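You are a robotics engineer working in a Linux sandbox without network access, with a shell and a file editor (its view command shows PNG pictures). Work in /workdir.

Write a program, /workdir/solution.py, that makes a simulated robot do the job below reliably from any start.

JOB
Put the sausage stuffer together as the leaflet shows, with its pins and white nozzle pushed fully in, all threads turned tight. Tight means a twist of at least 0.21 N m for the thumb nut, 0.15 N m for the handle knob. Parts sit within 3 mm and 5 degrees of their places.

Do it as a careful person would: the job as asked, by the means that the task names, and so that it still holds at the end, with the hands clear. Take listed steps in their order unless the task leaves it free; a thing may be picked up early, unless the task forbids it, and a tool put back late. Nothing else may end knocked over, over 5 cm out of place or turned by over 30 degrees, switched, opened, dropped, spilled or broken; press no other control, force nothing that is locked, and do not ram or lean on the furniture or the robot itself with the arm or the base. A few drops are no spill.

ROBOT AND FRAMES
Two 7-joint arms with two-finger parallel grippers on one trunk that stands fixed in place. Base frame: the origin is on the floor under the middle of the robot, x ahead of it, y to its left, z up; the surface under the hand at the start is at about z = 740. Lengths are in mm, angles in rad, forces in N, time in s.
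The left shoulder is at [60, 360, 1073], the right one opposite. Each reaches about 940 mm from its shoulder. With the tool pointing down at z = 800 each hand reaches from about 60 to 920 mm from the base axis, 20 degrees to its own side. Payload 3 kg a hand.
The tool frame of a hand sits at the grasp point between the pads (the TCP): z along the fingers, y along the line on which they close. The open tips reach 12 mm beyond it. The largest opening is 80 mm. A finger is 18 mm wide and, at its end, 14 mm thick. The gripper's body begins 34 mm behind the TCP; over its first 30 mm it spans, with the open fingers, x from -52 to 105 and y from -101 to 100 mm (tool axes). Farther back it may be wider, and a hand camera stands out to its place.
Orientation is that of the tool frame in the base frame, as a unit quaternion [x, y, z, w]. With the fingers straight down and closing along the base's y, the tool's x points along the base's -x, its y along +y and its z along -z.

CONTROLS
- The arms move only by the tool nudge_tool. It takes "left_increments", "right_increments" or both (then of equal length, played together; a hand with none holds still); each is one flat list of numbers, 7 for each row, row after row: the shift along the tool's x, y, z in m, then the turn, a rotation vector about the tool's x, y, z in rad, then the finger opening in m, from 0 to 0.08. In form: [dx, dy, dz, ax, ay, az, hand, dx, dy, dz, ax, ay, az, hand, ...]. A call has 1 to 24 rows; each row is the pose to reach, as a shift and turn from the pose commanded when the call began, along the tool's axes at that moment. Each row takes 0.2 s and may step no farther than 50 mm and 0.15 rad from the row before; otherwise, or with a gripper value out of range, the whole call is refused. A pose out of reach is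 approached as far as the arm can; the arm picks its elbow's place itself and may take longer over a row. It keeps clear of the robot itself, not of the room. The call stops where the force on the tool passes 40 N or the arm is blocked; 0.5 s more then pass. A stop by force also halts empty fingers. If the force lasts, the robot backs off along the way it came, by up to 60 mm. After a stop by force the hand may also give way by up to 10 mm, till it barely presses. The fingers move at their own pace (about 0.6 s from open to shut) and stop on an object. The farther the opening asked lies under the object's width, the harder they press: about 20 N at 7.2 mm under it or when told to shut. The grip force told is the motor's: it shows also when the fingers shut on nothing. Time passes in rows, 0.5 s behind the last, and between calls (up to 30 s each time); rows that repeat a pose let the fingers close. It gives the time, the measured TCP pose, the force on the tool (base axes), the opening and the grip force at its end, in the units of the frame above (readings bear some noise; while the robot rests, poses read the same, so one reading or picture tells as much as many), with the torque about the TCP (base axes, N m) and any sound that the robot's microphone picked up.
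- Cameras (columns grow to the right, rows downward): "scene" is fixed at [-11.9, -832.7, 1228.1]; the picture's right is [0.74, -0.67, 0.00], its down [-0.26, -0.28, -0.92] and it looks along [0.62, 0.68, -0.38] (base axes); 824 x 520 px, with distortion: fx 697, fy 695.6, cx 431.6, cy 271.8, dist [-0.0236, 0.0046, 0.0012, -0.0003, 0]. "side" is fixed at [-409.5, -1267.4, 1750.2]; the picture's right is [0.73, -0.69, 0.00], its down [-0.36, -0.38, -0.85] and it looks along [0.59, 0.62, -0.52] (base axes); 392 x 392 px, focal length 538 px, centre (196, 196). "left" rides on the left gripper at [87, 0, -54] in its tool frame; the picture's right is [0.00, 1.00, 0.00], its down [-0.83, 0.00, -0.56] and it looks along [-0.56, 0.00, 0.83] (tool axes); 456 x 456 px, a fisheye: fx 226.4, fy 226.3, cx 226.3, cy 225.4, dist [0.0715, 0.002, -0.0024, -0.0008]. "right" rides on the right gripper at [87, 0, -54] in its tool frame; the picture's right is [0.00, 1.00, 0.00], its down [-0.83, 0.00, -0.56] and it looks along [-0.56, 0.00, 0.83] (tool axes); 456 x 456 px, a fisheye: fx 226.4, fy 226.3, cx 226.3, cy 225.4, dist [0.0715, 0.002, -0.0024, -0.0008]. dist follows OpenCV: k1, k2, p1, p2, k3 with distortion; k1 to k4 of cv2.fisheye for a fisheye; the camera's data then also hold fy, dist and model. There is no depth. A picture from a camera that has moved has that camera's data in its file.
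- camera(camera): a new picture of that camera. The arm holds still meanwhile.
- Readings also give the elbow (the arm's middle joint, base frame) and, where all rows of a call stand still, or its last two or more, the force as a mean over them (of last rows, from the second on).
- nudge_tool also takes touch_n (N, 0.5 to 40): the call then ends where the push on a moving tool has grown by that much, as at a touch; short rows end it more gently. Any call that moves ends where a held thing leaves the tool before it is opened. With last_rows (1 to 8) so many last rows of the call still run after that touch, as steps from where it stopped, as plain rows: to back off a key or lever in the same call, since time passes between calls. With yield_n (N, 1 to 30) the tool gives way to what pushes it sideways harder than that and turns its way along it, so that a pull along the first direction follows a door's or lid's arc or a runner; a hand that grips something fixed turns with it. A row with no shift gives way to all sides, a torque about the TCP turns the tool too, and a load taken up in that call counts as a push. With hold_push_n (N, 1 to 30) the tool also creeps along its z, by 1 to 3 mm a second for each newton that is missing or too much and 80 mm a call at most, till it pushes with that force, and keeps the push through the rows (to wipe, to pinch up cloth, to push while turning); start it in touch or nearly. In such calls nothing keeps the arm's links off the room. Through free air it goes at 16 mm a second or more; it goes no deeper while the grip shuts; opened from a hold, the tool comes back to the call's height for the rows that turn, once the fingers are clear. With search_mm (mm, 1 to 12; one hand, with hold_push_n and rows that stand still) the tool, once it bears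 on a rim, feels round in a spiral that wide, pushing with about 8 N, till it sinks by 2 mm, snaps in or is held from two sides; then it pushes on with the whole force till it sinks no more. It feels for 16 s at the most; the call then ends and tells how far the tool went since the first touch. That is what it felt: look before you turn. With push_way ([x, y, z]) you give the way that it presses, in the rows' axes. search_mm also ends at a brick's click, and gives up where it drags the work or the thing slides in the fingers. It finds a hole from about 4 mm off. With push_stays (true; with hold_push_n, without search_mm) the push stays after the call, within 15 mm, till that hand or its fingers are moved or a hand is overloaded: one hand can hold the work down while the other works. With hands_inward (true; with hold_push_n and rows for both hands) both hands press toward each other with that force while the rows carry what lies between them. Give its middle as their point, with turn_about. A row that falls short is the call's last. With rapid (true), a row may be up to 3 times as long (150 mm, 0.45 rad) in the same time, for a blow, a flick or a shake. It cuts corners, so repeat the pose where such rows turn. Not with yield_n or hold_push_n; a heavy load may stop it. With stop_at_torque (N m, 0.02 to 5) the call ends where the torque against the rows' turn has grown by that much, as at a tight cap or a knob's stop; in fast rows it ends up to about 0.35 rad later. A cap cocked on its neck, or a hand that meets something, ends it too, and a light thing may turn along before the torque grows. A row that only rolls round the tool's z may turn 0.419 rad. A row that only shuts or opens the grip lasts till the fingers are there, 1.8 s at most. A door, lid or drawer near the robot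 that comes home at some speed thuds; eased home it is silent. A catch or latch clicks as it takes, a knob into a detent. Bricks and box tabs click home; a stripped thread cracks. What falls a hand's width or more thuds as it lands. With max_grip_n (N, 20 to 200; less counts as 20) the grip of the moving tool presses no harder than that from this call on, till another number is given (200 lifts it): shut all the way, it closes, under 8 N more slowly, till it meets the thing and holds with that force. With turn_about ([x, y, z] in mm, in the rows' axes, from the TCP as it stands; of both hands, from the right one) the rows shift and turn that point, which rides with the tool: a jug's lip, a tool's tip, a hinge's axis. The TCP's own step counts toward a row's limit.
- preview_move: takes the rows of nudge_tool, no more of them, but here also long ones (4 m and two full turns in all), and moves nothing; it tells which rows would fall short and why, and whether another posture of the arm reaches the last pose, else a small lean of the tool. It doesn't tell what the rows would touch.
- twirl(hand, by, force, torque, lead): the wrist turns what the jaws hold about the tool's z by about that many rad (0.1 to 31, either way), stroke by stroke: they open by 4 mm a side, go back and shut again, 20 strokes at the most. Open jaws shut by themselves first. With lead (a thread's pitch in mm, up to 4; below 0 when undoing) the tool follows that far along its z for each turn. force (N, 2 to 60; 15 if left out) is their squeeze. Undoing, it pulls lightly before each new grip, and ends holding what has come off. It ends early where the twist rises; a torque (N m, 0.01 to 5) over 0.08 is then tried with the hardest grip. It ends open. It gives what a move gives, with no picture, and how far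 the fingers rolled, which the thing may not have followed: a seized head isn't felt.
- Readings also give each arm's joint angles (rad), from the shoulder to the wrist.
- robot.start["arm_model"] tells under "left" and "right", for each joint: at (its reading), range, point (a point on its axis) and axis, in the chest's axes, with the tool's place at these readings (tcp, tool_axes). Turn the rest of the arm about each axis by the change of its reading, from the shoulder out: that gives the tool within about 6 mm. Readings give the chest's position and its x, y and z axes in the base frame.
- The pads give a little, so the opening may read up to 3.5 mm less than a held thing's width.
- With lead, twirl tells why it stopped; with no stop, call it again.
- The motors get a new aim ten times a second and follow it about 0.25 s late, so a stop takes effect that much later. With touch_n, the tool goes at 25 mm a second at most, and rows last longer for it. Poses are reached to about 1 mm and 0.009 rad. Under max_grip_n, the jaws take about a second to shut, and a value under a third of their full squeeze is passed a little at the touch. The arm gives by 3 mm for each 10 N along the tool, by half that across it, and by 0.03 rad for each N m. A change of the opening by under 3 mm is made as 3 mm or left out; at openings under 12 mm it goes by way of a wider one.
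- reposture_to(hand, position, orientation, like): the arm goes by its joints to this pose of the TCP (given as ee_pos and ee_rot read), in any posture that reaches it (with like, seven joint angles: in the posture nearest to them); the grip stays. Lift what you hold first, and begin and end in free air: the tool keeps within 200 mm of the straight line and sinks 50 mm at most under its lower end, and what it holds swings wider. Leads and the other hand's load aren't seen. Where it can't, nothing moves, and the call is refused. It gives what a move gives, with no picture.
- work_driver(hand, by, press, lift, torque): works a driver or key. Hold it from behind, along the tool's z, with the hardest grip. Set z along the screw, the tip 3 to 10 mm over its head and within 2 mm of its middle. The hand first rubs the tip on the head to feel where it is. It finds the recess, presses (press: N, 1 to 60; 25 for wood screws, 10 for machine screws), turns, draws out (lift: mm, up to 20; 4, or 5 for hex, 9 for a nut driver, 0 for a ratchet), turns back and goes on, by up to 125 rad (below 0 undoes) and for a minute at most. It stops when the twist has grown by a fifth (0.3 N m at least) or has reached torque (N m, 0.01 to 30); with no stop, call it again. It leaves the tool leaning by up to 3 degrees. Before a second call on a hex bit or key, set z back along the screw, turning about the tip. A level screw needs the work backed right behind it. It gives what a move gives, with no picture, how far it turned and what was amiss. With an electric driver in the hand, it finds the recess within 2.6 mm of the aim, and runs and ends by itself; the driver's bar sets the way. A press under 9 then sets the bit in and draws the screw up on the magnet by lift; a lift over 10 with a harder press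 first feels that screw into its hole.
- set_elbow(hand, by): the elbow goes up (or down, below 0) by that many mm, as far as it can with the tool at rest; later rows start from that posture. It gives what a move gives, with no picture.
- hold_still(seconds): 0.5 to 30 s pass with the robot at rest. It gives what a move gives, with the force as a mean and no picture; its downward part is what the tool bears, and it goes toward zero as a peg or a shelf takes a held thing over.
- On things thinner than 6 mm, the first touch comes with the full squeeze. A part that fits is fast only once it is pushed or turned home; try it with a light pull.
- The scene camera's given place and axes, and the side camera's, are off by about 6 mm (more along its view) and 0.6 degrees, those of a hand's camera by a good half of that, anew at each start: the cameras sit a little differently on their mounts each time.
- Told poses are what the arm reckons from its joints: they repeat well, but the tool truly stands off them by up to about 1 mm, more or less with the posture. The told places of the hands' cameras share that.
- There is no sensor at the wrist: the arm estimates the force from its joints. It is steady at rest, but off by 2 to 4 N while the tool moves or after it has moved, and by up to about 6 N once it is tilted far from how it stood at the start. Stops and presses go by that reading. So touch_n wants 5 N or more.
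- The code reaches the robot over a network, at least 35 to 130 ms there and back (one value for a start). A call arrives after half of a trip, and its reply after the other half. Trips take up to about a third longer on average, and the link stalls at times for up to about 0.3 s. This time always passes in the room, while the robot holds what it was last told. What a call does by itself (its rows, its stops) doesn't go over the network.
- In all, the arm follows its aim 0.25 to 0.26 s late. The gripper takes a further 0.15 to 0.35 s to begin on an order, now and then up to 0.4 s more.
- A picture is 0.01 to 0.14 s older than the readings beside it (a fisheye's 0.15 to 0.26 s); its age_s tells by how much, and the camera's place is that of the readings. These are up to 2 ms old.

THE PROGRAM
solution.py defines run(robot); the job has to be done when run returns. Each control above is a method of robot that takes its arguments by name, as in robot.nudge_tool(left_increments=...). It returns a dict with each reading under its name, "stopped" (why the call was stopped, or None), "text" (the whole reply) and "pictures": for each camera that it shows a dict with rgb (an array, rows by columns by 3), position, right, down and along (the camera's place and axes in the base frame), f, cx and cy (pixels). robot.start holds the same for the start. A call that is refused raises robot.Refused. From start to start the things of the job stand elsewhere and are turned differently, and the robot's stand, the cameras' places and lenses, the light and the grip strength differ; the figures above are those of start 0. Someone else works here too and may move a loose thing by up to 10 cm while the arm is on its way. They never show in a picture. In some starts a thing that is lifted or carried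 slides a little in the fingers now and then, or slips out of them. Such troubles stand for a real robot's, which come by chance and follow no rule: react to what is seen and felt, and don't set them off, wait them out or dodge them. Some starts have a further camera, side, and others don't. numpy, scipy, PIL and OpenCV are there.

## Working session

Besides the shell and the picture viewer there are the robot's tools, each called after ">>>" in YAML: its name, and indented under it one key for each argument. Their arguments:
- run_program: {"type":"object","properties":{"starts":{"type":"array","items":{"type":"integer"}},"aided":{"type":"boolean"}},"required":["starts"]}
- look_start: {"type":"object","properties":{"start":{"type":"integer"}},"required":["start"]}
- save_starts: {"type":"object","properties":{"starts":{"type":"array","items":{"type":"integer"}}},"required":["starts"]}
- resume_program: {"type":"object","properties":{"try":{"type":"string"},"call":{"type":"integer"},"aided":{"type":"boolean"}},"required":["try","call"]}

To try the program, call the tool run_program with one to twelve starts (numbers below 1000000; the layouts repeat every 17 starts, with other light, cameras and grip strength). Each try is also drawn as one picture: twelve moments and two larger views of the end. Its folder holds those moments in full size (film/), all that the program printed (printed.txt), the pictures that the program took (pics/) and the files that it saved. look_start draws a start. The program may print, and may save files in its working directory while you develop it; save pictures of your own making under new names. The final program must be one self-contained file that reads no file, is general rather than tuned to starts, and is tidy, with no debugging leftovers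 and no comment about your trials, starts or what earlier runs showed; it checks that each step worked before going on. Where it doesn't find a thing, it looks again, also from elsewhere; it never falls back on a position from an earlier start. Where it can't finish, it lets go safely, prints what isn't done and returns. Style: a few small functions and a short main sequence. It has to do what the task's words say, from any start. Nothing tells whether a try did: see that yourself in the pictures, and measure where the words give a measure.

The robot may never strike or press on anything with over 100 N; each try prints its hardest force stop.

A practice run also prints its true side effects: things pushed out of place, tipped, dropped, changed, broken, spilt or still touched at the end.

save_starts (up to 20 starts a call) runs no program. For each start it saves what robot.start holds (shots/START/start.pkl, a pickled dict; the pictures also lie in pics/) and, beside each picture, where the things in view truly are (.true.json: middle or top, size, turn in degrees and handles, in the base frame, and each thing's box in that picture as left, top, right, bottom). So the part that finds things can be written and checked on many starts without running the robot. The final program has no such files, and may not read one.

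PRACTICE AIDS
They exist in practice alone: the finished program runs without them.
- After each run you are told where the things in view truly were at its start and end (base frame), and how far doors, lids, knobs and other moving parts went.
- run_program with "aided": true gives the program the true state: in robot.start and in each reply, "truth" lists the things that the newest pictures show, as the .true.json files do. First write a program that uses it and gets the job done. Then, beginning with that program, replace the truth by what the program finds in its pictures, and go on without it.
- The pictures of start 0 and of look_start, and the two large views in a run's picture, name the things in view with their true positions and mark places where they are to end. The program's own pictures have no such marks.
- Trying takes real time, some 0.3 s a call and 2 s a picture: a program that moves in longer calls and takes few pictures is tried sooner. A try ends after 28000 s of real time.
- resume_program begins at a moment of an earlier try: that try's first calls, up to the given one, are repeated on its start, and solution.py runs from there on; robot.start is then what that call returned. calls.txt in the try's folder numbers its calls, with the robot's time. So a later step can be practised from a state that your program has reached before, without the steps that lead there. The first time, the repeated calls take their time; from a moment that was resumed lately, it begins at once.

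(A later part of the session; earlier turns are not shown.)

```bash
cd /workdir && cat src/a_shapes.py src/b_arm.py
```

```text
"""Puts the sausage stuffer together in the order of its leaflet. Lengths in mm, angles in degrees."""
import collections
import copy
import functools
import itertools

import cv2
import numpy as np
from scipy.spatial.transform import Rotation

TABLE = 740.0
UP = np.array([0.0, 0.0, 1.0])


class Trouble(Exception):
    """A step did not work."""


# ---------------------------------------------------------------- frames and shapes

def pose(at=(0, 0, 0), yaw=0.0, pitch=0.0, roll=0.0):
    T = np.eye(4)
    T[:3, :3] = Rotation.from_euler("ZYX", [yaw, pitch, roll], degrees=True).as_matrix()
    T[:3, 3] = at
    return T


def twist(v):
    """The pose of a shift and a rotation vector in rad."""
    T = np.eye(4)
    T[:3, :3] = cv2.Rodrigues(np.array(v[3:], float))[0]
    T[:3, 3] = v[:3]
    return T


def untwist(T):
    return np.r_[T[:3, 3], Rotation.from_matrix(T[:3, :3]).as_rotvec()]


def shifted(T, by):
    return twist([*by, 0, 0, 0]) @ T


def apply(T, points):
    return np.asarray(points, float) @ T[:3, :3].T + T[:3, 3]


def unit(v):
    return v / (np.linalg.norm(v, axis=-1, keepdims=True) + 1e-12)


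def across(v, axis):
    """The direction of the part of v that is square to a unit axis."""
    return unit(v - (v @ axis) * axis)


def heading(v):
    return np.degrees(np.arctan2(v[1], v[0]))


def wrap(angle):
    return (angle + 180) % 360 - 180


inv, norm = np.linalg.inv, np.linalg.norm


class Box:
    """A block, its edges rounded by the bevel. One without thickness is just an outline; one that is not seen
    is only an obstacle."""

    def __init__(self, x, y, z, frame=np.eye(4), seen=True, paint=None, bevel=0.0):
        low, high = np.array([x, y, z], float).T
        self.frame, self.half = frame @ pose((low + high) / 2), np.abs(high - low) / 2
        self.seen, self.paint, self.bevel = seen, paint, bevel

    @functools.cache
    def frame_lines(self, step):
        """Points along the twelve edges, with the way along the edge and the way out of it."""
        rows = []
        for axis, s, t in itertools.product(np.flatnonzero(self.half), (-1, 1), (-1, 1)):
            n, along, out = int(2 * self.half[axis] / step + 1.4), np.eye(3)[axis], np.roll([0, s, t], axis)
            rows += [((out + k * along) * (self.half - self.bevel), along, out) for k in (2 * np.arange(n) + 1) / n - 1]
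        return np.array(rows).swapaxes(0, 1)

    def edges(self, eye, step):
        points, along, out = self.frame_lines(step)
        grazing = out if eye is None or not self.bevel else unit(np.cross(along, points - eye))
        is_rim = np.abs((np.sign(grazing) * out).sum(1)) == 2
        keep = is_rim | (self.bevel < 2.5)
        return (points + self.bevel * out * np.where(is_rim[:, None], np.abs(grazing), 0.7))[keep], along[keep]

    def span(self, eye, rays):
        """Where rays from the eye go in and come out."""
        core = self.half - 0.2 - 0.31 * self.bevel
        a, b = (-core - eye) / rays, (core - eye) / rays
        return np.minimum(a, b).max(1), np.maximum(a, b).min(1)

    def excess(self, points):
        return np.abs(points) - self.half


class Round:
    """A cylinder or a cone along z. One without height is just a circle."""

    def __init__(self, radius, z, at=(0, 0), frame=np.eye(4), seen=True, paint=None):
        self.radii = np.broadcast_to(np.array(radius, float), 2)
        self.frame, self.seen, self.paint = frame @ pose((*at, (z[0] + z[1]) / 2)), seen, paint
        self.half = np.array([self.radii.max(), self.radii.max(), (z[1] - z[0]) / 2])

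    def edges(self, eye, step):
        h, n = self.half[2], max(int(2 * np.pi * self.half[0] / step + 0.4), 12)
        c, s = np.cos(np.arange(n) * 2 * np.pi / n), np.sin(np.arange(n) * 2 * np.pi / n)
        ends = list(zip(self.radii, (-h, h)))[:2 if h else 1]
        points = [np.stack([r * c, r * s, np.full(n, z)], 1) for r, z in ends]
        tangents = [np.stack([-s, c, 0 * c], 1)] * len(ends)
        eye = np.array([0, 1e4, 0]) if eye is None else eye
        for side in (-1, 1) if h else ():
            radius = self.radii.mean() + np.diff(self.radii)[0] * eye[2] / (2 * h)
            a = np.arctan2(eye[1], eye[0]) + side * np.arccos(np.clip(radius / (np.hypot(*eye[:2]) + 1e-6), -1, 1))
            low, high = (np.array([r * np.cos(a), r * np.sin(a), z]) for r, z in ends)
            n = int(2 * h / step + 1.4)
            points.append(low + np.outer((np.arange(n) + 0.5) / n, high - low))
            tangents.append(np.tile(unit(high - low), (n, 1)))
        return np.vstack(points), np.vstack(tangents)

    def span(self, eye, rays):
        h, r, flat = self.half[2] - 0.2, self.radii.min() - 0.2, (rays[:, :2] ** 2).sum(1)
        a, b, middle = (-h - eye[2]) / rays[:, 2], (h - eye[2]) / rays[:, 2], -rays[:, :2] @ eye[:2] / flat
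        square = middle ** 2 - (eye[:2] @ eye[:2] - r * r) / flat
        root = np.sign(square) * np.sqrt(np.abs(square))
        return np.maximum(np.minimum(a, b), middle - root), np.minimum(np.maximum(a, b), middle + root)

    def excess(self, points):
        radius = np.interp(points[:, 2], [-self.half[2], self.half[2]], self.radii)
        return np.stack([np.hypot(points[:, 0], points[:, 1]) - radius, np.abs(points[:, 2]) - self.half[2]], 1)


class Model:
    """Shapes that are joined rigidly."""

    def __init__(self, *shapes):
        self.shapes, self.paints = shapes, list(dict.fromkeys(s.paint for s in shapes if s.paint))
        self.solids = [(inv(s.frame), s) for s in shapes if s.half.min() > 0]
        clouds = [apply(s.frame, s.edges(None, 7)[0]) for _, s in self.solids]
        self.cloud, self.splits = np.vstack(clouds), np.cumsum([len(cloud) for cloud in clouds])[:-1]
        self.middle, self.half = (self.cloud.min(0) + self.cloud.max(0)) / 2, np.ptp(self.cloud, axis=0) / 2
        self.radius = norm(self.cloud - self.middle, axis=1).max()

    def outline(self, eye, step):
        edges = [(s.frame, *s.edges((eye - s.frame[:3, 3]) @ s.frame[:3, :3], step)) for s in self.shapes if s.seen]
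        return np.vstack([apply(T, p) for T, p, _ in edges]), np.vstack([t @ T[:3, :3].T for T, _, t in edges])

    def hides(self, eye, points):
        hidden = np.zeros(len(points), bool)
        for T, shape in self.solids:
            near, far = shape.span(apply(T, eye), (points - eye) @ T[:3, :3].T + 1e-9)
            hidden |= (near < far) & (near < 1) & (far > 0)
        return hidden

    def distance(self, points):
        excesses = [shape.excess(apply(T, points)) for T, shape in self.solids]
        return np.min([norm(np.maximum(e, 0), axis=1) + np.minimum(e.max(1), 0) for e in excesses], 0)

    @functools.cache
    def painting(self, paint):
        """Points inside a paint, and points round it that are clear of the model."""
        painted = Model(*(s for s in self.shapes if s.paint == paint))
        points = painted.middle + (painted.half + 14) * np.random.default_rng(0).uniform(-1, 1, (30000, 3))
        depth = painted.distance(points)
        return points[depth < -0.5][:50], points[(depth < 14) & (self.distance(points) > 4)][:2000]

    def probes(self, T, paint):
        """The paint with those points at pose T, less the ones that lie over or under the model."""
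        inside, around = self.painting(paint)
        return paint, apply(T, inside), apply(T, around[~self.hides(1e5 * T[2, :3], around - 300 * T[2, :3])][:100])

    def gap(self, other, T, most):
        """How near another model, at pose T in this one's frame, comes; up to most."""
        if norm(apply(T, other.middle) - self.middle) < self.radius + other.radius + most:
            for model, points in ((self, apply(T, other.cloud)), (other, apply(inv(T), self.cloud))):
                points = points[(np.abs(points - model.middle) < model.half + most).all(1)]
                most = min(most, model.distance(points).min()) if len(points) else most
        return most


LYING = pose(roll=90)
LEANING = pose((0, -96, 0), roll=-28)


def base_shapes():
    yield from (Box((-125, 125), (-78, 70), (0, 16), paint="red", bevel=3), Round(48.9, (16, 24.2)), Round(45.85, (24.2, 24.2)),
                Round(3.2, (16, 45), (67.4, 50)))
    for side in (-1, 1):
        x = 88 * side
        yield from (Box((x - 16.8, x + 16.8), (-12.8, 12.8), (16, 56)), Box((x - 10.55, x + 10.55), (-7.55, 7.55), (56, 56)),
                    Box((15.4 * side, 21.2 * side), (-67, -55), (16, 44)))
        yield from (Round(3.5, (y, y), (x, 40.5), LYING) for y in (-12.8, 12.8))


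def nozzle_model(tip, paint):
    return Model(*(Round(r, z, paint=paint) for r, z in ((9.8, (0, 25)), (15.3, (25, 31)), ((11.2, tip), (31, 115)))))


MODELS = {
    "base": Model(*base_shapes()),
    "holder": Model(Box((-80, 80), (-62.5, 12.5), (0, 6), seen=False), Box((-80, 80), (12.5, 62.5), (0, 30), paint="wood"),
                    *(Box((x, x + 8), (-53, -12), (6, 26), seen=False) for x in (-50, 27))),
    "leaflet": Model(Box((-210, 210), (0, 2), (3, 300), LEANING), Box((-210, 210), (0, 2), (3, 150), LEANING, False, "paper"),
                     Box((-130, 130), (-60, 97), (0, 3), seen=False), Box((-130, 130), (0, 45), (0, 170), seen=False)),
    "yellow nozzle": nozzle_model(5.3, "yellow"),
    "white nozzle": nozzle_model(8.5, "white"),
    "column": Model(Box((-10, 10), (-7, 7), (0, 150), paint="steel"), Round(3.7, (150, 176))),
    "pin": Model(Box((-9, 9), (-8, 8), (4, 30), paint="blue", bevel=2), Round(2.9, (-29.2, 4), paint="steel")),
    "barrel": Model(Round(38, (100, 115), seen=False, paint="black"), Round(43, (0, 115), paint="metal"), Round(40.1, (115, 115)),
                    Round(14.5, (41, 72), (0, 24.5), LYING, paint="steel"), Round(10.8, (72, 72), (0, 24.5), LYING)),
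    "plunger": Model(Round(38.8, (0, 20), paint="white"), Round(7, (20, 190), paint="metal"), Round(3.8, (190, 219))),
    "cover": Model(Round(39, (0, 8), seen=False), Round(46, (8, 12), paint="green"), Round(15, (12, 28)), Round(7.7, (28, 28))),
    "bar": Model(Box((-106, 106), (-16, 16), (0, 12), paint="red"), Round(8.1, (12, 12)),
                 *(Round(4.8, (12, 12), (x, 0)) for x in (-88, 88))),
    "handle": Model(Box((-50, 50), (-13, 13), (0, 16), paint="brown", bevel=0.8), Round(5, (16, 16))),
    "nut": Model(Round(15.6, (8.5, 21.6), paint="black"), Round((9, 15), (3.5, 8.5), seen=False, paint="dark"), Round(9, (0, 3.5))),
    "knob": Model(Round(13.8, (8.5, 23.4), paint="orange"), Round((9, 13.5), (4, 8.5), seen=False), Round(9, (0, 4))),
}
# After what turn about its own axis a thing is the same again; those that are not named are round.
PERIODS = {"base": 360, "holder": 360, "leaflet": 360, "barrel": 360, "column": 180, "pin": 180, "bar": 180, "handle": 180}
LOOKALIKES = {"barrel": [pose(yaw=yaw) for yaw in range(0, 360, 4)], "pin": [pose(), pose((0, 0, 34), pitch=180)]}
ON_THE_TABLE = ["base", "leaflet", "holder", "cover", "plunger", "barrel", "bar", "pin", "pin", "knob", "handle", "nut", "nut"]
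HOLDER_LOAD = [("column", pose((-50, 37.5, 6))), ("column", pose((5, 37.5, 6))), ("yellow nozzle", pose((58, 37.5, 30))),
               ("white nozzle", pose((-59, -32.5, 29.5), 90) @ LYING)]
# The ways in which a part can lie, the usual one first: how far its axis is tipped, and its turn about that axis.
RESTS = {
    "yellow nozzle": [(0, 0), (96.8, 0)], "white nozzle": [(94.6, 0), (0, 0)], "column": [(0, 0), (90, 0), (90, 90)],
    "pin": [(90, 0), (180, 0)], "barrel": [(0, 0), (180, 0), (90, 65), (90, -65)], "plunger": [(0, 0), (100, 0)],
    "cover": [(0, 0), (180, 0), (153, 0)], "bar": [(0, 0), (90, 0)], "handle": [(0, 0), (90, 0)],
    "nut": [(0, 0), (51, 0), (90, 0), (180, 0)], "knob": [(0, 0), (90, 0), (180, 0)],
}


@functools.cache
def rests(kind):
    """These ways as poses on the table, with the thing's middle over the origin."""
    model, turns = MODELS[kind], [pose(roll=tip) @ pose(yaw=spin) for tip, spin in RESTS.get(kind, [(0, 0)])]
    return [shifted(T, [0, -apply(T, model.middle * UP)[1], -clearance(model, T)]) for T in turns]


def rest_of(kind, T):
    return int(np.argmin([abs(rest[2, 2] - T[2, 2]) for rest in rests(kind)]))


def clearance(model, T):
    return apply(T, model.cloud)[:, 2].min() - TABLE


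def gap_to(things, model, T, most):
    """How near a model at pose T comes to these things; up to most."""
    return min((t.model.gap(model, inv(t.pose) @ T, most) for t in things), default=most)


def turnings(kind, rest, step):
    """A rest in all its different turns on the table."""
    period = PERIODS.get(kind, 1) if abs(rest[2, 2]) > 0.99 else 360
    return [pose(yaw=yaw) @ rest for yaw in range(0, period, step)]


CAMERA = (87, 0, -54)


def gripper_shapes(opening):
    yield from (Box((-22, 22), (-101, 101), (-62, -34)), Box((-31, 31), (-103, 103), (-104, -62)))
    for side in (-1, 1):
        y = side * opening / 2
        yield from (Box((-9, 9), (y, y + 14 * side), (-8, 12)), Box((-11, 11), (y + 4 * side, y + 27 * side), (-34, -8)))


@functools.cache
def hand_model(opening):
    """The gripper with its back block, the wrist, the camera and the camera's stalk."""
    return Model(*gripper_shapes(opening), Box((-52, -22), (-17, 17), (-83, -45)), Round(50, (-260, -104)),
                 Box((-35, 35), (-95, 95), (-145, -104)), Box((-13, 13), (-13, 13), (-26, -2), pose(CAMERA, pitch=-34)),
                 Box((0, 66), (-6, 6), (-6, 6), pose((26, 0, -96), pitch=-25)))


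class Thing:
    """A part or an obstacle. Its place is given in the frame of what it sits on, or of the room. The ideal is the
    place on the base that it is meant to take; gripped is its place in the fingers when it was taken, or last slid.
    It is done once it is home, and tight."""

    def __init__(self, kind, place, on=None):
        self.kind, self.model, self.place, self.on = kind, MODELS.get(kind), place, on
        self.ideal, self.gripped, self.done = None, None, False

    @property
    def pose(self):
        return self.place if self.on is None else self.on.pose @ self.place

    def put(self, T, on=None):
        self.place, self.on, self.done = T if on is None else inv(on.pose) @ T, on, False

    def rides(self, other):
        return self is other or self.on is other or (isinstance(self.on, Thing) and self.on.rides(other))


# ---------------------------------------------------------------- arms

DOWN = pose(pitch=180)
HOMES = {"left": (680, 330, 1250), "right": (560, -570, 1100)}
SHELF = np.array([540, 1300])  # y and z from which on the shelf on the left wall may be met
POSTURES = {"left": [0.35, 0, -0.35, 2.1, 0, 1, 0], "right": [0, 0, 0, 2.1, 0, 1, 0]}  # the left elbow leans away from the shelf


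def tool_pose(at, yaw=0.0, tilt=0.0):
    """The fingers point down and by the tilt towards the yaw; the camera rides behind them."""
    return pose(at, yaw, -tilt) @ DOWN


def upright(T):
    """The same pose without its tilt."""
    lean = unit(np.cross(-UP, T[:3, 2])) * np.arccos(np.clip(-T[2, 2], -1, 1))
    return tool_pose(T[:3, 3], heading(-(twist([0, 0, 0, *-lean]) @ T)[:3, 0]))


class Arm:
    def __init__(self, robot, side):
        self.robot, self.side, self.sign = robot, side, 1 if side == "left" else -1
        self.shoulder = np.add(robot.start["chest position"], robot.start["arm_model"][side]["point"][0])
        self.home, self.opening = tool_pose(HOMES[side]), 80.0
        self.mount, self.wood = np.zeros(6), None  # how its camera sits, and the tint of the table in that camera
        self.mishaps = []  # poses that were planned for a move that failed
        self.read(robot.start)

    def read(self, reply):
        self.reply = reply
        self.pose = twist([*reply[self.side + "_ee_pos"], *Rotation.from_quat(reply[self.side + "_ee_rot"]).as_rotvec()])
        self.width, self.twist = reply[self.side + "_gripper_width"], -self.pose[:3, 2] @ reply[self.side + "_moment"]
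        return reply

    def nudge(self, poses, openings=None, **options):
        """One call through these poses. Returns why it stopped, if it did."""
        rows = []
        for T, opening in zip(poses, openings or [self.opening] * len(poses)):
            step = untwist(inv(self.pose) @ T)
            rows += [*step[:3] / 1000, *step[3:], opening / 1000]
            self.opening = opening
        return self.read(self.robot.nudge_tool(**{self.side + "_increments": [float(v) for v in rows]}, **options))["stopped"]

    def joints(self, T):
        """About where the wrist and the elbow are at this pose, and how far the hand is rolled from mid-range."""
        flange = T[:3, 3] - 207 * T[:3, 2]
        out = across(flange - self.shoulder, T[:3, 2])
        wrist = flange - 88 * out
        line = wrist - self.shoulder
        along = (327 ** 2 - 393 ** 2 + line @ line) / (2 * norm(line))
        above = across(-T[:3, 2], unit(line)) * np.sqrt(max(327 ** 2 - along ** 2, 0))
        roll = wrap(heading([-out @ T[:3, 0], -out @ T[:3, 1]]) + 45 * self.sign)
        return wrist, self.shoulder + along * unit(line) + above, roll

    def forearm(self, T):
        """Points along the middle of the forearm, and along its bulge to the left."""
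        wrist, elbow, _ = self.joints(T)
        middle = wrist + np.outer(np.linspace(0, 1, 9), elbow - wrist)
        return np.vstack([middle, middle[:4] + 55 * unit(np.cross(wrist - self.shoulder, T[:3, 2]))])

    def gap(self, T, other, P):
        """How far this arm at pose T stays from the other one at pose P."""
        hand, mine, theirs = hand_model(44), self.forearm(T), other.forearm(P)
        return min(hand.gap(hand, inv(T) @ P, 30), norm(mine[:, None] - theirs, axis=2).min() - 130,
                   hand.distance(np.vstack([apply(inv(T), theirs), apply(inv(P), mine)])).min() - 65)

    def strain(self, T):
        """0 at ease; from 1 on the pose is out of reach."""
        wrist, elbow, roll = self.joints(T)
        stretch, to_shelf = norm(wrist - self.shoulder), min(norm(np.maximum(SHELF - wrist[1:], 0)), SHELF[0] + 15 - elbow[1])
        return max((stretch - 600) / 111, (400 - stretch) / 110, (abs(roll) - 110) / 40, (-self.sign * T[1, 3] - 200) / 100,
                   (175 - to_shelf) / 35, 0)

    def effort(self, T, leeway):
        strain, mishaps = self.strain(T), sum(norm((T - P) * [60, 60, 60, 1]) < 30 for P in self.mishaps)
        return 6 * strain ** 2 + (self.joints(T)[2] / 300) ** 2 + 10 * mishaps if strain < 1 + leeway else np.inf

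    def within_reach(self, T):
        """The pose, drawn towards the shoulder if it is too far off."""
        while norm(self.joints(T)[0] - self.shoulder) > 705 and norm(T[:2, 3] - self.shoulder[:2]) > 300:
            T = shifted(T, 10 * unit((self.shoulder - T[:3, 3]) * [1, 1, 0]))
        return T

    def line(self, start, end, step=40.0):
        """Poses from start to end, the hand rolling the way that its joint allows."""
        ends = []
        for T in (start, end):
            lean, yaw = untwist(T @ inv(upright(T)))[3:], heading(-upright(T)[:3, 0])
            middle = heading(T[:3, 3] - self.shoulder) - 45 * self.sign + self.joints(T)[2]
            ends.append(np.r_[T[:3, 3], lean, np.radians(middle + wrap(yaw - middle))])
        change = ends[1] - ends[0]
        n = max(int(np.ceil(max(norm(change[:3]) / step, norm(change[3:]) / 0.125) - 1e-6)), 1)
        return [twist(v[:6]) @ twist([0, 0, 0, 0, 0, v[6]]) @ DOWN for v in ends[0] + np.outer(np.arange(1, n + 1) / n, change)]

    def follow(self, *waypoints, step=40.0, **options):
        """Goes through the waypoints. Returns why it stopped, if it did."""
        poses = [T for a, b in zip((self.pose, *waypoints), waypoints) for T in self.line(a, b, step)]
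        for first in range(0, len(poses), 20):
            stretch = self.line(self.pose, poses[first], 48) + poses[first + 1:first + 20]
            stopped = self.nudge(stretch, **options)
            miss = untwist(inv(self.pose) @ stretch[-1])
            if stopped or norm(miss[:3]) > 25 or norm(miss[3:]) > 0.12:
                return stopped or "it cannot get there"

    def move(self, *waypoints, step=25.0):
        """A move on which nothing should be met."""
        stopped = self.follow(*waypoints, step=step)
        if stopped and "blocked" in stopped:
            self.read(self.robot.set_elbow(hand=self.side, by=100))
        if stopped:
            raise Trouble("the %s arm stopped: %s" % (self.side, stopped))

    def feel(self, goal, way, force=7):
        """Goes slowly till the goal or a touch. Returns how far the goal still is, against the way."""
        stopped = self.follow(goal, step=3.5, touch_n=force)
        if stopped and "left the tool" in stopped:
            raise Trouble("the %s arm stopped: %s" % (self.side, stopped))
        return (self.pose - goal)[:3, 3] @ way

    def settle(self, T, within=0.3):
        """Takes out what is left of the error after a move through free air."""
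        for _ in range(3):
            error = untwist(inv(self.pose) @ T)
            if norm(error[:3]) < within and norm(error[3:]) < within / 80:
                break
            self.move(T)

    def wound_up(self):
        """Whether the upper arm has drifted round, so that the elbow no longer keeps on top."""
        return abs(self.reply[self.side + "_joint angles"][2] - POSTURES[self.side][2]) > 0.55

    def unwind(self):
        self.read(self.robot.reposture_to(hand=self.side, position=self.pose[:3, 3].tolist(), like=POSTURES[self.side],
                                          orientation=Rotation.from_matrix(self.pose[:3, :3]).as_quat().tolist()))

    def jaws(self, opening):
        self.nudge([self.pose] * 3, [opening] * 3)
```

```bash
cd /workdir && cat src/e_grips.py src/d_bench.py
```

```text
# ---------------------------------------------------------------- how parts are held and where they go

class Grip:
    """The tool's pose in the part's frame, the part's width there, and how little this grip is liked."""

    def __init__(self, tool, width, cost=0.0, spare=24):
        self.tool, self.width, self.cost, self.opening = tool, width, cost, min(max(width + spare, 30), 80)


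def grips(at, yaws, tilts, width, frame=np.eye(4), cost=0):
    """Grips at a point of a part that stands, or that lies as in frame; the first tilt is the best."""
    return [Grip(inv(frame) @ tool_pose(at, yaw, tilt), width, cost + abs(tilt - tilts[0]) / 8) for yaw in yaws for tilt in tilts]


def fallen_grips(kind, rest, along, width, tilts=(-50,), yaws=(-90,), off=(0, 0)):
    """Grips on a part that lies in an unusual rest, at a point along its axis or so far aside of and above that.
    From a flat grip, tipping the hand over turns the part by a quarter."""
    T = rests(kind)[rest]
    _, y, z = apply(T, UP * along)
    return grips((off[0], y, max(z + off[1], TABLE + 15.5)), yaws, tilts, width, T, 6)


def head_grips(width):
    """Grips from all sides on a nut or the knob, by which it is turned over step by step."""
    return [Grip(tool_pose((0, 0, 15 if abs(tilt) < 100 else 7.5), 0, tilt) @ pose(-4 * UP), width, 3)
            for tilt in (-25, 25, 40, -50, 70, -70, 90, -90, 130, 155, 180)]


def low_grips(places, width, leans):
    """Grips along a flat part with the fingertips just over the table. The hand may lean sideways to reach farther."""
    found = []
    for x, yaw, tilt, lean in itertools.product(places, (0, 180), (0, 20, -20), leans):
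        T = tool_pose((x, 0, 0), yaw, tilt) @ pose((0, 0.35 * lean, 0), roll=lean)
        lowest = apply(T, hand_model(width + 16).cloud)[:, 2].min()
        found.append(Grip(shifted(T, UP * (1.2 - lowest)), width, abs(lean) + abs(tilt) / 8, 16))
    return found


GRIPS = {
    "yellow nozzle": grips((0, 0, 86), [0], (0, -20, 20), 14.5) + grips((0, 0, 75), [0], (40, -40), 16, cost=4)
    + fallen_grips("yellow nozzle", 1, 75, 16),
    "column": grips((0, 0, 145), [0], (0, 15, -15), 14) + grips((0, 0, 145), [90], (0, 15, -15), 20)
    + fallen_grips("column", 1, 143, 20) + fallen_grips("column", 2, 143, 14),
    "pin": grips((0, -26, 8.5), [90], (24, 29), 18, LYING),
    "barrel": [g for a in (0, 15, 30) for side in (-1, 1)
               for g in grips(apply(pose(yaw=a * side), (0, -41.5, 88)), [a * side + 90 - 90 * side], (0, 15, -15), 3)],
    "white nozzle": grips((0, -60, 2.5), [90], (0, 10), 20.5, LYING) + grips((0, -46, 3.5), [90], (22,), 21.5, LYING, 2),
    "plunger": grips((0, 0, 188), [0], (0, -20), 14),
    "cover": grips((0, 0, 28), [0], (-50, -46, -54), 30),
    "bar": grips((38, 0, 13.5), [0], (0,), 32),
    "nut": grips((0, 0, 15), [0], (0,), 30),
    "handle": grips((0, 0, 14), [0], (0,), 26),
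    "knob": grips((0, 0, 18), [0], (0,), 26.5),
}
# Grips that serve only to move a part on the table or to turn it over.
SPARE_GRIPS = {
    "pin": grips((0, -17, 6), [90, -90], (0,), 18, LYING) + grips((0, -17, 8.5), [90, -90], (-25,), 18, LYING)
    + grips((0, 0, 7.5), [0, 180], (0, 15), 59, LYING, 8) + fallen_grips("pin", 1, 14, 18) + fallen_grips("pin", 1, 2, 18, (0,)),
    "column": fallen_grips("column", 1, 75, 20, (0, 20, -20)) + fallen_grips("column", 2, 75, 14, (0, 20, -20)),
    "yellow nozzle": fallen_grips("yellow nozzle", 1, 50, 19.5, (0, 20, -20)),
    "white nozzle": grips((0, -50, 2.5), [-90], (0,), 21, LYING),
    "cover": grips((0, 0, 26), [0], (0, -25), 30),
    "bar": grips((0, 0, 14), [0], (0,), 32),
    "nut": head_grips(30),
    "knob": head_grips(26.5),
    "handle": grips((0, 0, 16), [0], (-25, 25), 26),
}
# Grips for sliding a long part over the table.
SLIDE_GRIPS = {"bar": low_grips((45, 70, 92), 32, (0, 5, -5, 8, -8)), "handle": low_grips((0, 30), 26, (0, 7, -7, 12, -12))}
# For a heavy part that has fallen over: grips for sliding it, grips for standing it up, and the share of its turn that
# the hand then makes; by the rest it swings in the fingers.
Toppled = collections.namedtuple("Toppled", "sliding raising shares")
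TOPPLED = {
    "plunger": Toppled(*(fallen_grips("plunger", 1, along, 14, (0, -20, 20), (-90, 90)) for along in (90, 180)), (0.3, 0)),
    "barrel": Toppled([g for rest, side in ((2, 1), (3, -1)) for tilt, yaw in ((22, 90), (-22, -90))
                       for g in fallen_grips("barrel", rest, 24.5, 29, [tilt], [side * yaw + 90], (58 * side, -25))],
                      [g for rest in (2, 3) for side in (-1, 1) for g in fallen_grips("barrel", rest, 109, 3, off=(41.5 * side, 0))],
                      (1, 0.85, 0.7)),
}
# Grips for pushing a part home that is already in its hole.
PUSH_GRIPS = {"pin": grips((0, -29, 4), [90], (33, 28), 18, LYING), "white nozzle": GRIPS["white nozzle"]}

# A part goes onto its host against its own z, over the stroke. Within the slack of home, it has passed all that can
# stop it. Some are let go short of home, to be pushed or screwed on.
Seat = collections.namedtuple("Seat", "kind host place stroke slack short torque", defaults=(0, 0))
SEATS = [
    Seat("yellow nozzle", None, pose((67.4, 50, 16)), 29, 10),
    *(Seat("column", None, pose((x, 0, 16)), 40, 8) for x in (-88, 88)),
    *(Seat("pin", None, pose((x, -10.6, 40.5)) @ LYING, 32, 5, 7) for x in (-88, 88)),
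    Seat("barrel", None, pose((0, -0.5, 16)), 20, 5),
    Seat("white nozzle", "barrel", pose((0, -47.5, 40.5)) @ LYING, 25, 5, 1.5),
    Seat("plunger", "barrel", pose((0, 0, 20)), 111, 6),
    Seat("cover", "plunger", pose((0, 0, 123)), 117, 5),
    Seat("bar", "plunger", pose((0, 0, 166)), 74, 5),
    *(Seat("nut", "column", pose((x, 0, 178)), 14, 3.5, 7, 0.21) for x in (-88, 88)),
    Seat("handle", "plunger", pose((0, 0, 210)), 30, 5),
    Seat("knob", "plunger", pose((0, 0, 226)), 14, 3.5, 7, 0.15),
]
PITCH = 1.25


# ---------------------------------------------------------------- getting about

class Bench:
    """The arms, and what is known of the things on the table."""

    def __init__(self, robot):
        self.robot, self.arms = robot, [Arm(robot, side) for side in ("right", "left")]
        self.things = [Thing(kind, pose()) for kind in ON_THE_TABLE]
        self.things += [Thing(kind, place, *self.all("holder")) for kind, place in HOLDER_LOAD]
        self.edge, self.doubtful = None, set()  # the near edge of the room on the table; the parts that may have fallen
        self.leeway = 0  # by how much plans may eat into the margins

    def all(self, kind):
        return [t for t in self.things if t.kind == kind]

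    @property
    def base(self):
        return self.things[0]

    def with_things(self, things):
        bench = copy.copy(self)
        bench.things = things
        return bench

    def stuck(self, text):
        self.leeway = 0.04
        return Trouble(text)

    def seated(self, seat):
        return next((t for t in self.all(seat.kind) if t.on is self.base and norm(t.place[:3, 3] - seat.place[:3, 3]) < 15), None)

    def undone(self):
        return [seat for seat in SEATS if not (self.seated(seat) and self.seated(seat).done)]

    def loose(self):
        return [t for t in self.things if t.kind in GRIPS and not t.rides(self.base)]

    def load(self, arm):
        return [t for t in self.things if t.rides(arm)]

    def room(self, arm, T, opening, ignore=(), most=30.0):
        """How far the arm at pose T, with its load, stays from the table and the things on it."""
        load = self.load(arm)
        bodies = [(hand_model(round(arm.width if load else opening)), T)] + [(t.model, T @ inv(arm.pose) @ t.pose) for t in load if t not in ignore]
        forearm, base = arm.forearm(T), self.base
        most = min(most, forearm[:, 2].min() - 90 - TABLE, *(3 * clearance(model, P) for model, P in bodies))
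        for thing in self.things:
            if most > 0 and thing not in load and thing not in ignore:
                back, doubt = inv(thing.pose), 0 if thing.rides(base) or thing.kind == "holder" else 5
                if norm(apply(back, forearm) - thing.model.middle, axis=1).min() < thing.model.radius + 110:
                    most = min(most, thing.model.distance(apply(back, forearm)).min() - 75)
                for model, P in bodies:
                    most = thing.model.gap(model, back @ P, most + doubt) - doubt
        return most

    def route(self, arm, goal):
        """Waypoints to the goal: straight if that is free, else over the things and the other arm."""
        ends, other = (arm.pose, goal), self.arms[arm is self.arms[0]]
        is_far = norm(goal[:2, 3] - arm.pose[:2, 3]) > 100 and not self.load(arm)

        def room(T):
            return min(self.room(arm, T, arm.opening), arm.gap(T, other, other.pose))

        def shortfall(T):
            wanted = min(22, *(least + 0.15 * norm(T[:2, 3] - end[:2, 3]) for least, end in zip(rooms, ends)))
            return max(wanted - room(T), 50 * (arm.strain(T) - 1.05))

        rooms, tried = [room(T) - 2 for T in ends], []
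        for height in range(int(TABLE + 300 if is_far else min(T[2, 3] for T in ends)), 1300, 40):
            for corners, longest_tilted in ((ends, 250), (map(upright, ends), 250), (ends, np.inf)):
                way = [shifted(T, UP * max(height - T[2, 3], 0)) for T in corners]
                span = way[1][:3, 3] - way[0][:3, 3]
                if norm(span) > longest_tilted:
                    way[1:1] = upright(shifted(way[0], 0.2 * span)), upright(shifted(way[1], -0.2 * span))
                way = [*(arm.within_reach(T) for T in way), goal]
                tried.append((max(shortfall(T) for a, b in zip((arm.pose, *way), way) for T in arm.line(a, b, 25)), way))
                if tried[-1][0] <= 0:
                    return way
        worst, way = cheapest(tried) or (np.inf, None)
        if worst > 15:
            raise Trouble("no free way for the %s arm" % arm.side)
        return way

    def travel(self, arm, goal):
        arm.move(*self.route(arm, goal), step=25 if self.load(arm) else 40)

    def park(self, arm):
        if norm(arm.pose[:3, 3] - arm.home[:3, 3]) > 20:
            self.travel(arm, arm.home)
        if arm.wound_up():
            arm.unwind()

    def turn_to(self, arm, opening):
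        """Gives this arm the table to itself."""
        for other in self.arms:
            if other is not arm or arm.wound_up():
                self.park(other)
        arm.opening = opening

    def look(self, arm):
        arm.read(self.robot.hold_still(seconds=0.6))
        return View(arm, self.robot.camera(camera=arm.side)["pictures"][arm.side])

    def look_from(self, arm, T):
        self.travel(arm, T)
        return self.look(arm)

    def look_from_above(self, arm, T, height):
        poses = [arm.within_reach(shifted(P, UP * h)) for P in (upright(T), T) for h in range(height, 400, 30)]
        free = (P for P in poses if arm.strain(P) < 1 and self.room(arm, P, arm.opening) > 25)
        return self.look_from(arm, next(free, min(reversed(poses), key=lambda P: max(arm.strain(P), 1))))
```

```bash
cd /workdir && cat src/f_plan.py
```

```text
# ---------------------------------------------------------------- planning

Hold = collections.namedtuple("Hold", "cost arm grip place tool")
Move = collections.namedtuple("Move", "cost part pick put seat")
Drag = collections.namedtuple("Drag", "cost thing arm tool opening shift slack")
Haul = collections.namedtuple("Haul", "cost part pick path place")
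Strokes = collections.namedtuple("Strokes", "cost arm tool sweep steady")
MIDDLE = np.array([560, 0, TABLE])  # where both hands reach
DETOUR = 100  # the cost of having to put a part down once more


def cheapest(options):
    return min((o for o in options if o and o[0] < np.inf), key=lambda o: o[0], default=None)


def discomfort(bench, arm, poses, opening, ignore=(), limit=np.inf):
    """The cost of going through these poses; infinite where the arm would not reach or would touch something."""
    cost = max(arm.effort(T, bench.leeway) for T in poses)
    for T in poses:
        room = bench.room(arm, T, opening, ignore, 20) if cost < limit else 0
        cost += (40 / room - 2) / len(poses) if room >= (1 if bench.leeway > 0 else 3) else np.inf
    return cost


def lifting(T, way=UP):
    return [shifted(T, way * height) for height in (0, 25, 50)]


def holds(bench, part, place, pairs, motion=lifting, leans=(0,)):
    """For each pair of an arm and a grip that can, the easiest way to go through a motion with the part at a place."""
    spins = [place @ pose(yaw=yaw) for yaw in range(0, 360, PERIODS.get(part.kind, 15))]
    for arm, grip in pairs:
        best = Hold(np.inf, arm, grip, None, None)
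        options = [(P, P @ grip.tool @ pose(pitch=lean), lean) for P in spins for lean in leans if (P @ grip.tool)[2, 2] < -0.4]
        for P, T, lean in sorted(options, key=lambda option: abs(option[2]) + arm.effort(option[1], bench.leeway)):
            cost = abs(lean) + discomfort(bench, arm, motion(T), grip.opening, [part], best.cost - abs(lean))
            best = Hold(cost, arm, grip, P, T) if cost < best.cost else best
        if best.cost < np.inf:
            yield best


def best_of(found, count):
    return sorted(found, key=lambda hold: hold.cost + hold.grip.cost)[:count]


def pairs_of(found):
    return {(hold.arm, hold.grip): hold for hold in found}


def pick_holds(bench, part, place=None, pairs=None, leans=(0,)):
    """The holds in which the part can be taken up, if nothing is over it."""
    place, usual = part.pose if place is None else place, GRIPS[part.kind] + SPARE_GRIPS.get(part.kind, [])
    gaps = [gap_round(bench, part, shifted(place, UP * height), 4) for height in range(0, 60, 10)]
    if min(gaps) > gaps[0] - 2:
        yield from holds(bench, part, place, itertools.product(bench.arms, usual) if pairs is None else pairs, leans=leans)


def seat_holds(bench, seat):
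    place = bench.base.pose @ seat.place

    def motion(T):
        poses = [shifted(T, place[:3, 2] * left) for left in np.linspace(seat.short, seat.stroke + 12, 3)]
        return poses + [poses[0] @ pose(yaw=yaw) for yaw in (30, 60) if seat.torque]

    meant = bench.with_things([Thing(t.kind, t.ideal, t.on) if t.done else t for t in bench.things])
    return holds(meant, Thing(seat.kind, place), place, itertools.product(bench.arms, GRIPS[seat.kind]), motion)


def push_hold(bench, seat):
    place = bench.base.pose @ seat.place
    found = holds(bench, bench.seated(seat) or Thing(seat.kind, place), place, itertools.product(bench.arms, PUSH_GRIPS[seat.kind]))
    return cheapest(hold._replace(cost=hold.cost + hold.grip.cost) for hold in found)


def strokes(bench, seat):
    """How a nut is turned, or the knob while the other hand steadies the handle."""
    base, right, left = bench.base.pose, *bench.arms

    def option(arm, yaw, sweep, steady=None):
        T = base @ seat.place @ tool_pose(21 * UP, yaw)
        poses = [shifted(T, 45 * UP)] + [T @ pose(yaw=yaw) for yaw in np.linspace(0, sweep, 7)]
        cost = 90 / sweep + discomfort(bench, arm, poses, 40, [bench.seated(seat)])
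        if steady:
            cost += discomfort(bench, steady[0], [steady[1], steady[1] @ pose(-45 * UP)], 44, bench.all("handle"))
            cost += np.inf if norm(arm.forearm(T)[:, None] - steady[0].forearm(steady[1]), axis=2).min() < 160 else 0
        return Strokes(cost, arm, T, sweep, steady)

    if seat.kind == "nut":
        return cheapest(option(arm, yaw, sweep) for arm in bench.arms for yaw in np.arange(0, 360, 22.5) for sweep in (135, 90))
    return cheapest(option(arm, end + yaw, sweep, (other, base @ pose(yaw=end) @ tool_pose((43, 0, 219), 180, 67)))
                    for arm, other in ((right, left), (left, right)) for end in (0, 180)
                    for yaw, sweep in ((45, 90), (45, 45), (22.5, 45), (0, 45)))


def is_open(bench, seat):
    """Whether the hands can do all that this seat needs."""
    return any(seat_holds(bench, seat)) and (seat.kind != "pin" or push_hold(bench, seat)) and (not seat.torque or strokes(bench, seat))


def stages(bench, base_pose):
    """Each seat that is still empty, with the bench as it will be at its turn, less the loose parts."""
    base, placed = Thing("base", base_pose), []
    for seat in SEATS:
        if not bench.seated(seat):
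            yield seat, bench.with_things([base, *placed, *bench.all("holder"), *bench.all("leaflet")])
        placed.append(Thing(seat.kind, seat.place, base))


def stage_of(bench, part):
    return next(stage for stage in stages(bench, bench.base.pose) if stage[0].kind == part.kind)


def direct(bench, part, seat):
    puts = pairs_of(seat_holds(bench, seat))
    return cheapest(Move(pick.cost + pick.grip.cost + puts[key].cost, part, pick, puts[key], seat)
                    for key, pick in pairs_of(pick_holds(bench, part, pairs=puts)).items())


def free_spots(bench, part, away):
    """Places on the table that are clear of other things, and well away from some points; the best first."""
    reach = part.model.half.min()
    spots = np.array(list(itertools.product(np.arange(bench.edge + reach + 20, 800, 25), range(-600, 310, 25), [TABLE + 10])))
    gaps = [t.model.distance(apply(inv(t.pose), spots)) - (30 if t.model.half[2] > 40 else 0) for t in bench.things if t is not part]
    gaps = np.min(gaps + [norm(spots[:, :2] - point[:2], axis=1) - 190 for point in away], 0) - reach
    merit = np.where(gaps > 18, np.minimum(gaps, 90) - 0.1 * norm(spots - MIDDLE, axis=1), -np.inf)
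    while merit.max() > -np.inf:
        spot = spots[merit.argmax()]
        merit[norm(spots - spot, axis=1) < 55] = -np.inf
        yield spot * [1, 1, 0]


def gap_round(bench, thing, place, most):
    """How near the thing would come to others at this place."""
    return gap_to([t for t in bench.things if not t.rides(thing) and t is not thing.on], thing.model, place, most)


def lies_free(bench, part, place, gap=18):
    return apply(place, part.model.cloud)[:, 0].min() > bench.edge and gap_round(bench, part, place, gap) >= gap


def turning_holds(bench, part, rank):
    """The ways of holding the part in which it can be set down in a more usual rest than this one."""
    bare, middle = bench.with_things([Thing("base", pose())]), MIDDLE * [1, 1, 0]
    places = [shifted(T, middle) for rest in rests(part.kind)[:rank] for T in turnings(part.kind, rest, 90)]
    return pairs_of(hold for place in places for hold in pick_holds(bare, part, place, leans=(0, 13)))


def transfer(bench, part, away=(), held=None):
    """A move of the part to a place on the table from which it can go to its seat, or that is a step towards that."""
    (seat, later), now = stage_of(bench, part), rest_of(part.kind, part.pose)
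    goals = [pairs_of(seat_holds(later, seat))] + [turning_holds(bench, part, rank + 1) for rank in range(now)]
    picks, both = pairs_of([held] if held else best_of(pick_holds(bench, part), 12)), later.with_things(later.things + bench.loose())

    def move_to(place, rank):
        leans = (0, 13, -13, 26, -26) if held else (0,) if rank == now else (0, 13)
        puts = pairs_of(holds(bench, part, place, picks, lambda T: lifting(shifted(T, UP * (3 if held else 0))), leans))
        move = cheapest(Move(put.cost + put.grip.cost + picks[key].cost, part, picks[key], put, None) for key, put in puts.items())
        onward = (hold.cost + hold.grip.cost + goals[rank][hold.arm, hold.grip].cost for hold in pick_holds(both, part, place, goals[rank]))
        return move and move._replace(cost=move.cost + 2 * DETOUR * rank + min(onward, default=DETOUR + norm(place[:3, 3] - MIDDLE) / 10))

    moves, spots = [], list(itertools.islice(free_spots(bench, part, away), 60 * bool(picks)))
    for rank, rest in enumerate(rests(part.kind)[:now + 1]):
        for spot in spots if rank == now or held or picks.keys() & turning_holds(bench, part, rank + 1).keys() else ():
            places = [shifted(T, spot) for T in turnings(part.kind, rest, 30)]
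            moves.append(cheapest(move_to(place, rank) for place in places if lies_free(bench, part, place)))
            if sum(move.cost < 2 * DETOUR * rank + 45 for move in moves if move) >= 3:
                return cheapest(moves)
    return cheapest(moves)


def drag(bench, thing, contact, shift, slack, tilts=(0,), ignore=()):
    """The easiest way for closed fingers to come down at the contact, take up the slack and push the thing by the shift."""
    def option(arm, T):
        cost = discomfort(bench, arm, lifting(T), 0, ignore)
        cost += discomfort(bench, arm, [shifted(T, k * (shift + slack * unit(shift))) for k in (0.5, 1)], 0, [thing], 50 - cost)
        return Drag(cost, thing, arm, T, 0, shift, slack)

    return cheapest(option(arm, tool_pose(contact + UP * abs(tilt) / 10, heading(shift) + yaw, tilt))
                    for arm in bench.arms for yaw in range(0, 360, 15) for tilt in tilts)


def slide(bench, part, hold, shift):
    """The move that slides a part by the shift in this hold."""
    poses = [shifted(hold.tool, shift / 2), *lifting(shifted(hold.tool, shift))]
    cost = hold.cost + hold.grip.cost + discomfort(bench, hold.arm, poses, hold.grip.opening, [part])
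    return Drag(cost, part, hold.arm, hold.tool, hold.grip.opening, shift, 0)


def drag_free(bench, part, depth):
    """The first of so many drags that take a low part to where a hand can grip it."""
    later, others = stage_of(bench, part)[1], [t for t in bench.things if t is not part]
    middle, top = apply(part.pose, part.model.middle), apply(part.pose, part.model.cloud)[:, 2].max()
    gap = gap_round(bench, part, part.pose, 8) - 2
    pinches = best_of(holds(bench, part, part.pose, itertools.product(bench.arms, SLIDE_GRIPS.get(part.kind, []))), 6)

    def option(way, length):
        places = [shifted(part.pose, k * length * way) for k in (0.3, 0.6, 0.8, 1)]
        if min(gap_round(bench, part, P, 6) for P in places) >= gap and (depth > 1 or all(any(pick_holds(later, part, P)) for P in places[2:])):
            behind = next(k for k in range(200) if part.model.distance(apply(inv(part.pose), [middle - k * way]))[0] > 28)
            contacts = [[*(middle - behind * way)[:2], TABLE + height] for height in (15, 31) if TABLE + height < top + 8]
            move = (cheapest(slide(bench, part, hold, length * way) for hold in pinches)
                    or cheapest(drag(bench, part, contact, length * way, 15, (0, 15, 28, -16, -28)) for contact in contacts))
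            moved = Thing(part.kind, places[-1])
            return move and (depth == 1 or drag_free(bench.with_things(others + [moved]), moved, depth - 1)) and move

    for length in (35, 55, 80, 110, 145) if part.on is None and top < TABLE + 50 else ():
        move = cheapest(option(pose(yaw=heading(part.pose[:, 0]) + yaw)[:3, 0], length) for yaw in range(0, 360, 18))
        if move:
            return move


def haul(bench, part, usable, shift, turn, share=1):
    """The move that shifts and turns a part while it stays on the table. The hand makes a share of the turn."""
    steps = np.linspace(0, 1, 7)
    places = [jogged(part.pose, k * np.r_[shift, turn]) for k in steps]
    places = [shifted(P, -clearance(part.model, P) * UP) for P in places]
    gap = gap_round(bench, part, part.pose, 6) - 1

    def path(T):
        return [jogged(T, [*(P @ inv(part.pose) @ T - T)[:3, 3], *k * share * turn]) for k, P in zip(steps, places)]

    if lies_free(bench, part, places[-1], 8) and all(gap_round(bench, part, P, 6) >= gap for P in places):
        found = holds(bench, part, part.pose, itertools.product(bench.arms, usable), lambda T: lifting(T, -T[:3, 2]) + path(T))
        return cheapest(Haul(hold.cost + 30 * (1 - share), part, hold, path(hold.tool), places[-1]) for hold in found)


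def raising(bench, part):
    """The move that tips a lying part up on its foot, which may slip meanwhile."""
    axis, usable = part.pose[:3, 2], TOPPLED[part.kind]
    return cheapest(haul(bench, part, usable.raising, slip * unit(axis * [1, 1, 0]), unit(np.cross(axis, UP)) * np.arccos(axis[2]), share)
                    for share in usable.shares for slip in (-20, 50, 120))


def stand_up(bench, part):
    """The move that stands a heavy part up, or that slides it to where that can be done."""
    others, middle = [t for t in bench.things if t is not part], part.model.middle * UP
    changes = itertools.product(range(-240, 61, 60), range(-180, 181, 60), np.radians(range(-135, 136, 45)))

    def slides():
        for x, y, yaw in sorted(changes, key=lambda v: norm(np.multiply(v, [1, 1, 80]))):
            arc = apply(part.pose, middle) - apply(jogged(part.pose, [0, 0, 0, 0, 0, yaw]), middle)
            move = haul(bench, part, TOPPLED[part.kind].sliding, arc + [x, y, 0], yaw * UP)
            moved = move and Thing(part.kind, move.place)
            yield move and raising(bench.with_things(others + [moved]), moved) and move

    return raising(bench, part) or next(filter(None, slides()), None)


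def in_the_way(bench, point, possible):
    """The loose part near a point that keeps something from being possible."""
    near = sorted(bench.loose(), key=lambda t: t.model.distance(apply(inv(t.pose), [point + UP * 60]))[0])[:6]
    for count in range(len(near)):
        for blocker in near[count:]:
            if possible(bench.with_things([t for t in bench.things if t is not blocker and t not in near[:count]])):
                return blocker


def put_aside(bench, part, away, depth=3):
    """A move that takes the part away from these points, or that makes it possible to pick it."""
    if part and depth:
        return transfer(bench, part, away) or put_aside(
            bench, in_the_way(bench, part.pose[:3, 3], lambda fewer: part in fewer.things and any(pick_holds(fewer, part))),
            [*away, part.pose[:3, 3]], depth - 1) or drag_free(bench, part, 1) or drag_free(bench, part, 2)


def base_move(bench):
    """If some seat is out of reach: a move that clears the base's way, or the drag by its ring to a better place."""
    base = bench.base
    fixed = bench.with_things([t for t in bench.things if t not in bench.loose()])
    for shift in sorted(map(np.array, itertools.product(range(-270, 91, 30), range(-210, 211, 30), [0])), key=norm):
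        path = [shifted(base.pose, k * shift) for k in np.linspace(0.25, 1, 4)]
        if shift.any() and (path[-1][0, 3] < bench.edge + 75 or min(gap_round(fixed, base, P, 12) for P in path) < 12):
            continue
        contact = base.pose[:3, 3] + 24 * unit(shift) + UP * 29.5
        dragging = functools.partial(drag, thing=base, contact=contact, shift=shift, slack=12, ignore=[base])
        if (not shift.any() or dragging(fixed)) and all(is_open(later, seat) for seat, later in stages(fixed, path[-1])):
            if not shift.any():
                return None
            blocker = next((t for t in bench.loose() if min(t.model.gap(base.model, inv(t.pose) @ P, 20) for P in path) < 20), None)
            blocker = blocker or not dragging(bench) and in_the_way(bench, contact, dragging)
            move = put_aside(bench, blocker, [P[:3, 3] for P in path]) if blocker else dragging(bench)
            if move:
                return move


def early_move(bench):
    """A move that rescues a part which the growing stuffer would hem in."""
    for part in bench.loose():
        if not any(pick_holds(stage_of(bench, part)[1], part)):
            move = put_aside(bench, part, [bench.base.pose[:3, 3]])
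            if move:
                return move


def hand_over(bench, part):
    """The part's transfer; where the room for a good one is lacking, a move that makes such room."""
    def is_good(move):
        return move and move.cost < DETOUR

    move = transfer(bench, part)
    if move and not is_good(move) and rest_of(part.kind, part.pose) == 0:
        blocker = in_the_way(bench, MIDDLE, lambda fewer: part in fewer.things and is_good(transfer(fewer, part)))
        return put_aside(bench, blocker, [MIDDLE]) or move
    return move


def seat_move(bench, seat):
    """The move that fills the seat, or one that prepares for that."""
    parts, middle = [t for t in bench.loose() if t.kind == seat.kind], bench.base.pose[:3, 3]
    if not is_open(bench, seat):
        place = (bench.base.pose @ seat.place)[:3, 3]
        return put_aside(bench, in_the_way(bench, place, lambda fewer: is_open(fewer, seat)), [middle, place])
    return (cheapest(direct(bench, part, seat) for part in parts) or cheapest(hand_over(bench, part) for part in parts)
            or cheapest(put_aside(bench, part, [middle]) for part in parts))


def next_move(bench, seat):
    move = base_move(bench) or early_move(bench) or seat_move(bench, seat)
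    if not move:
        raise bench.stuck("no way to bring the %s to its place" % seat.kind)
    return move
```

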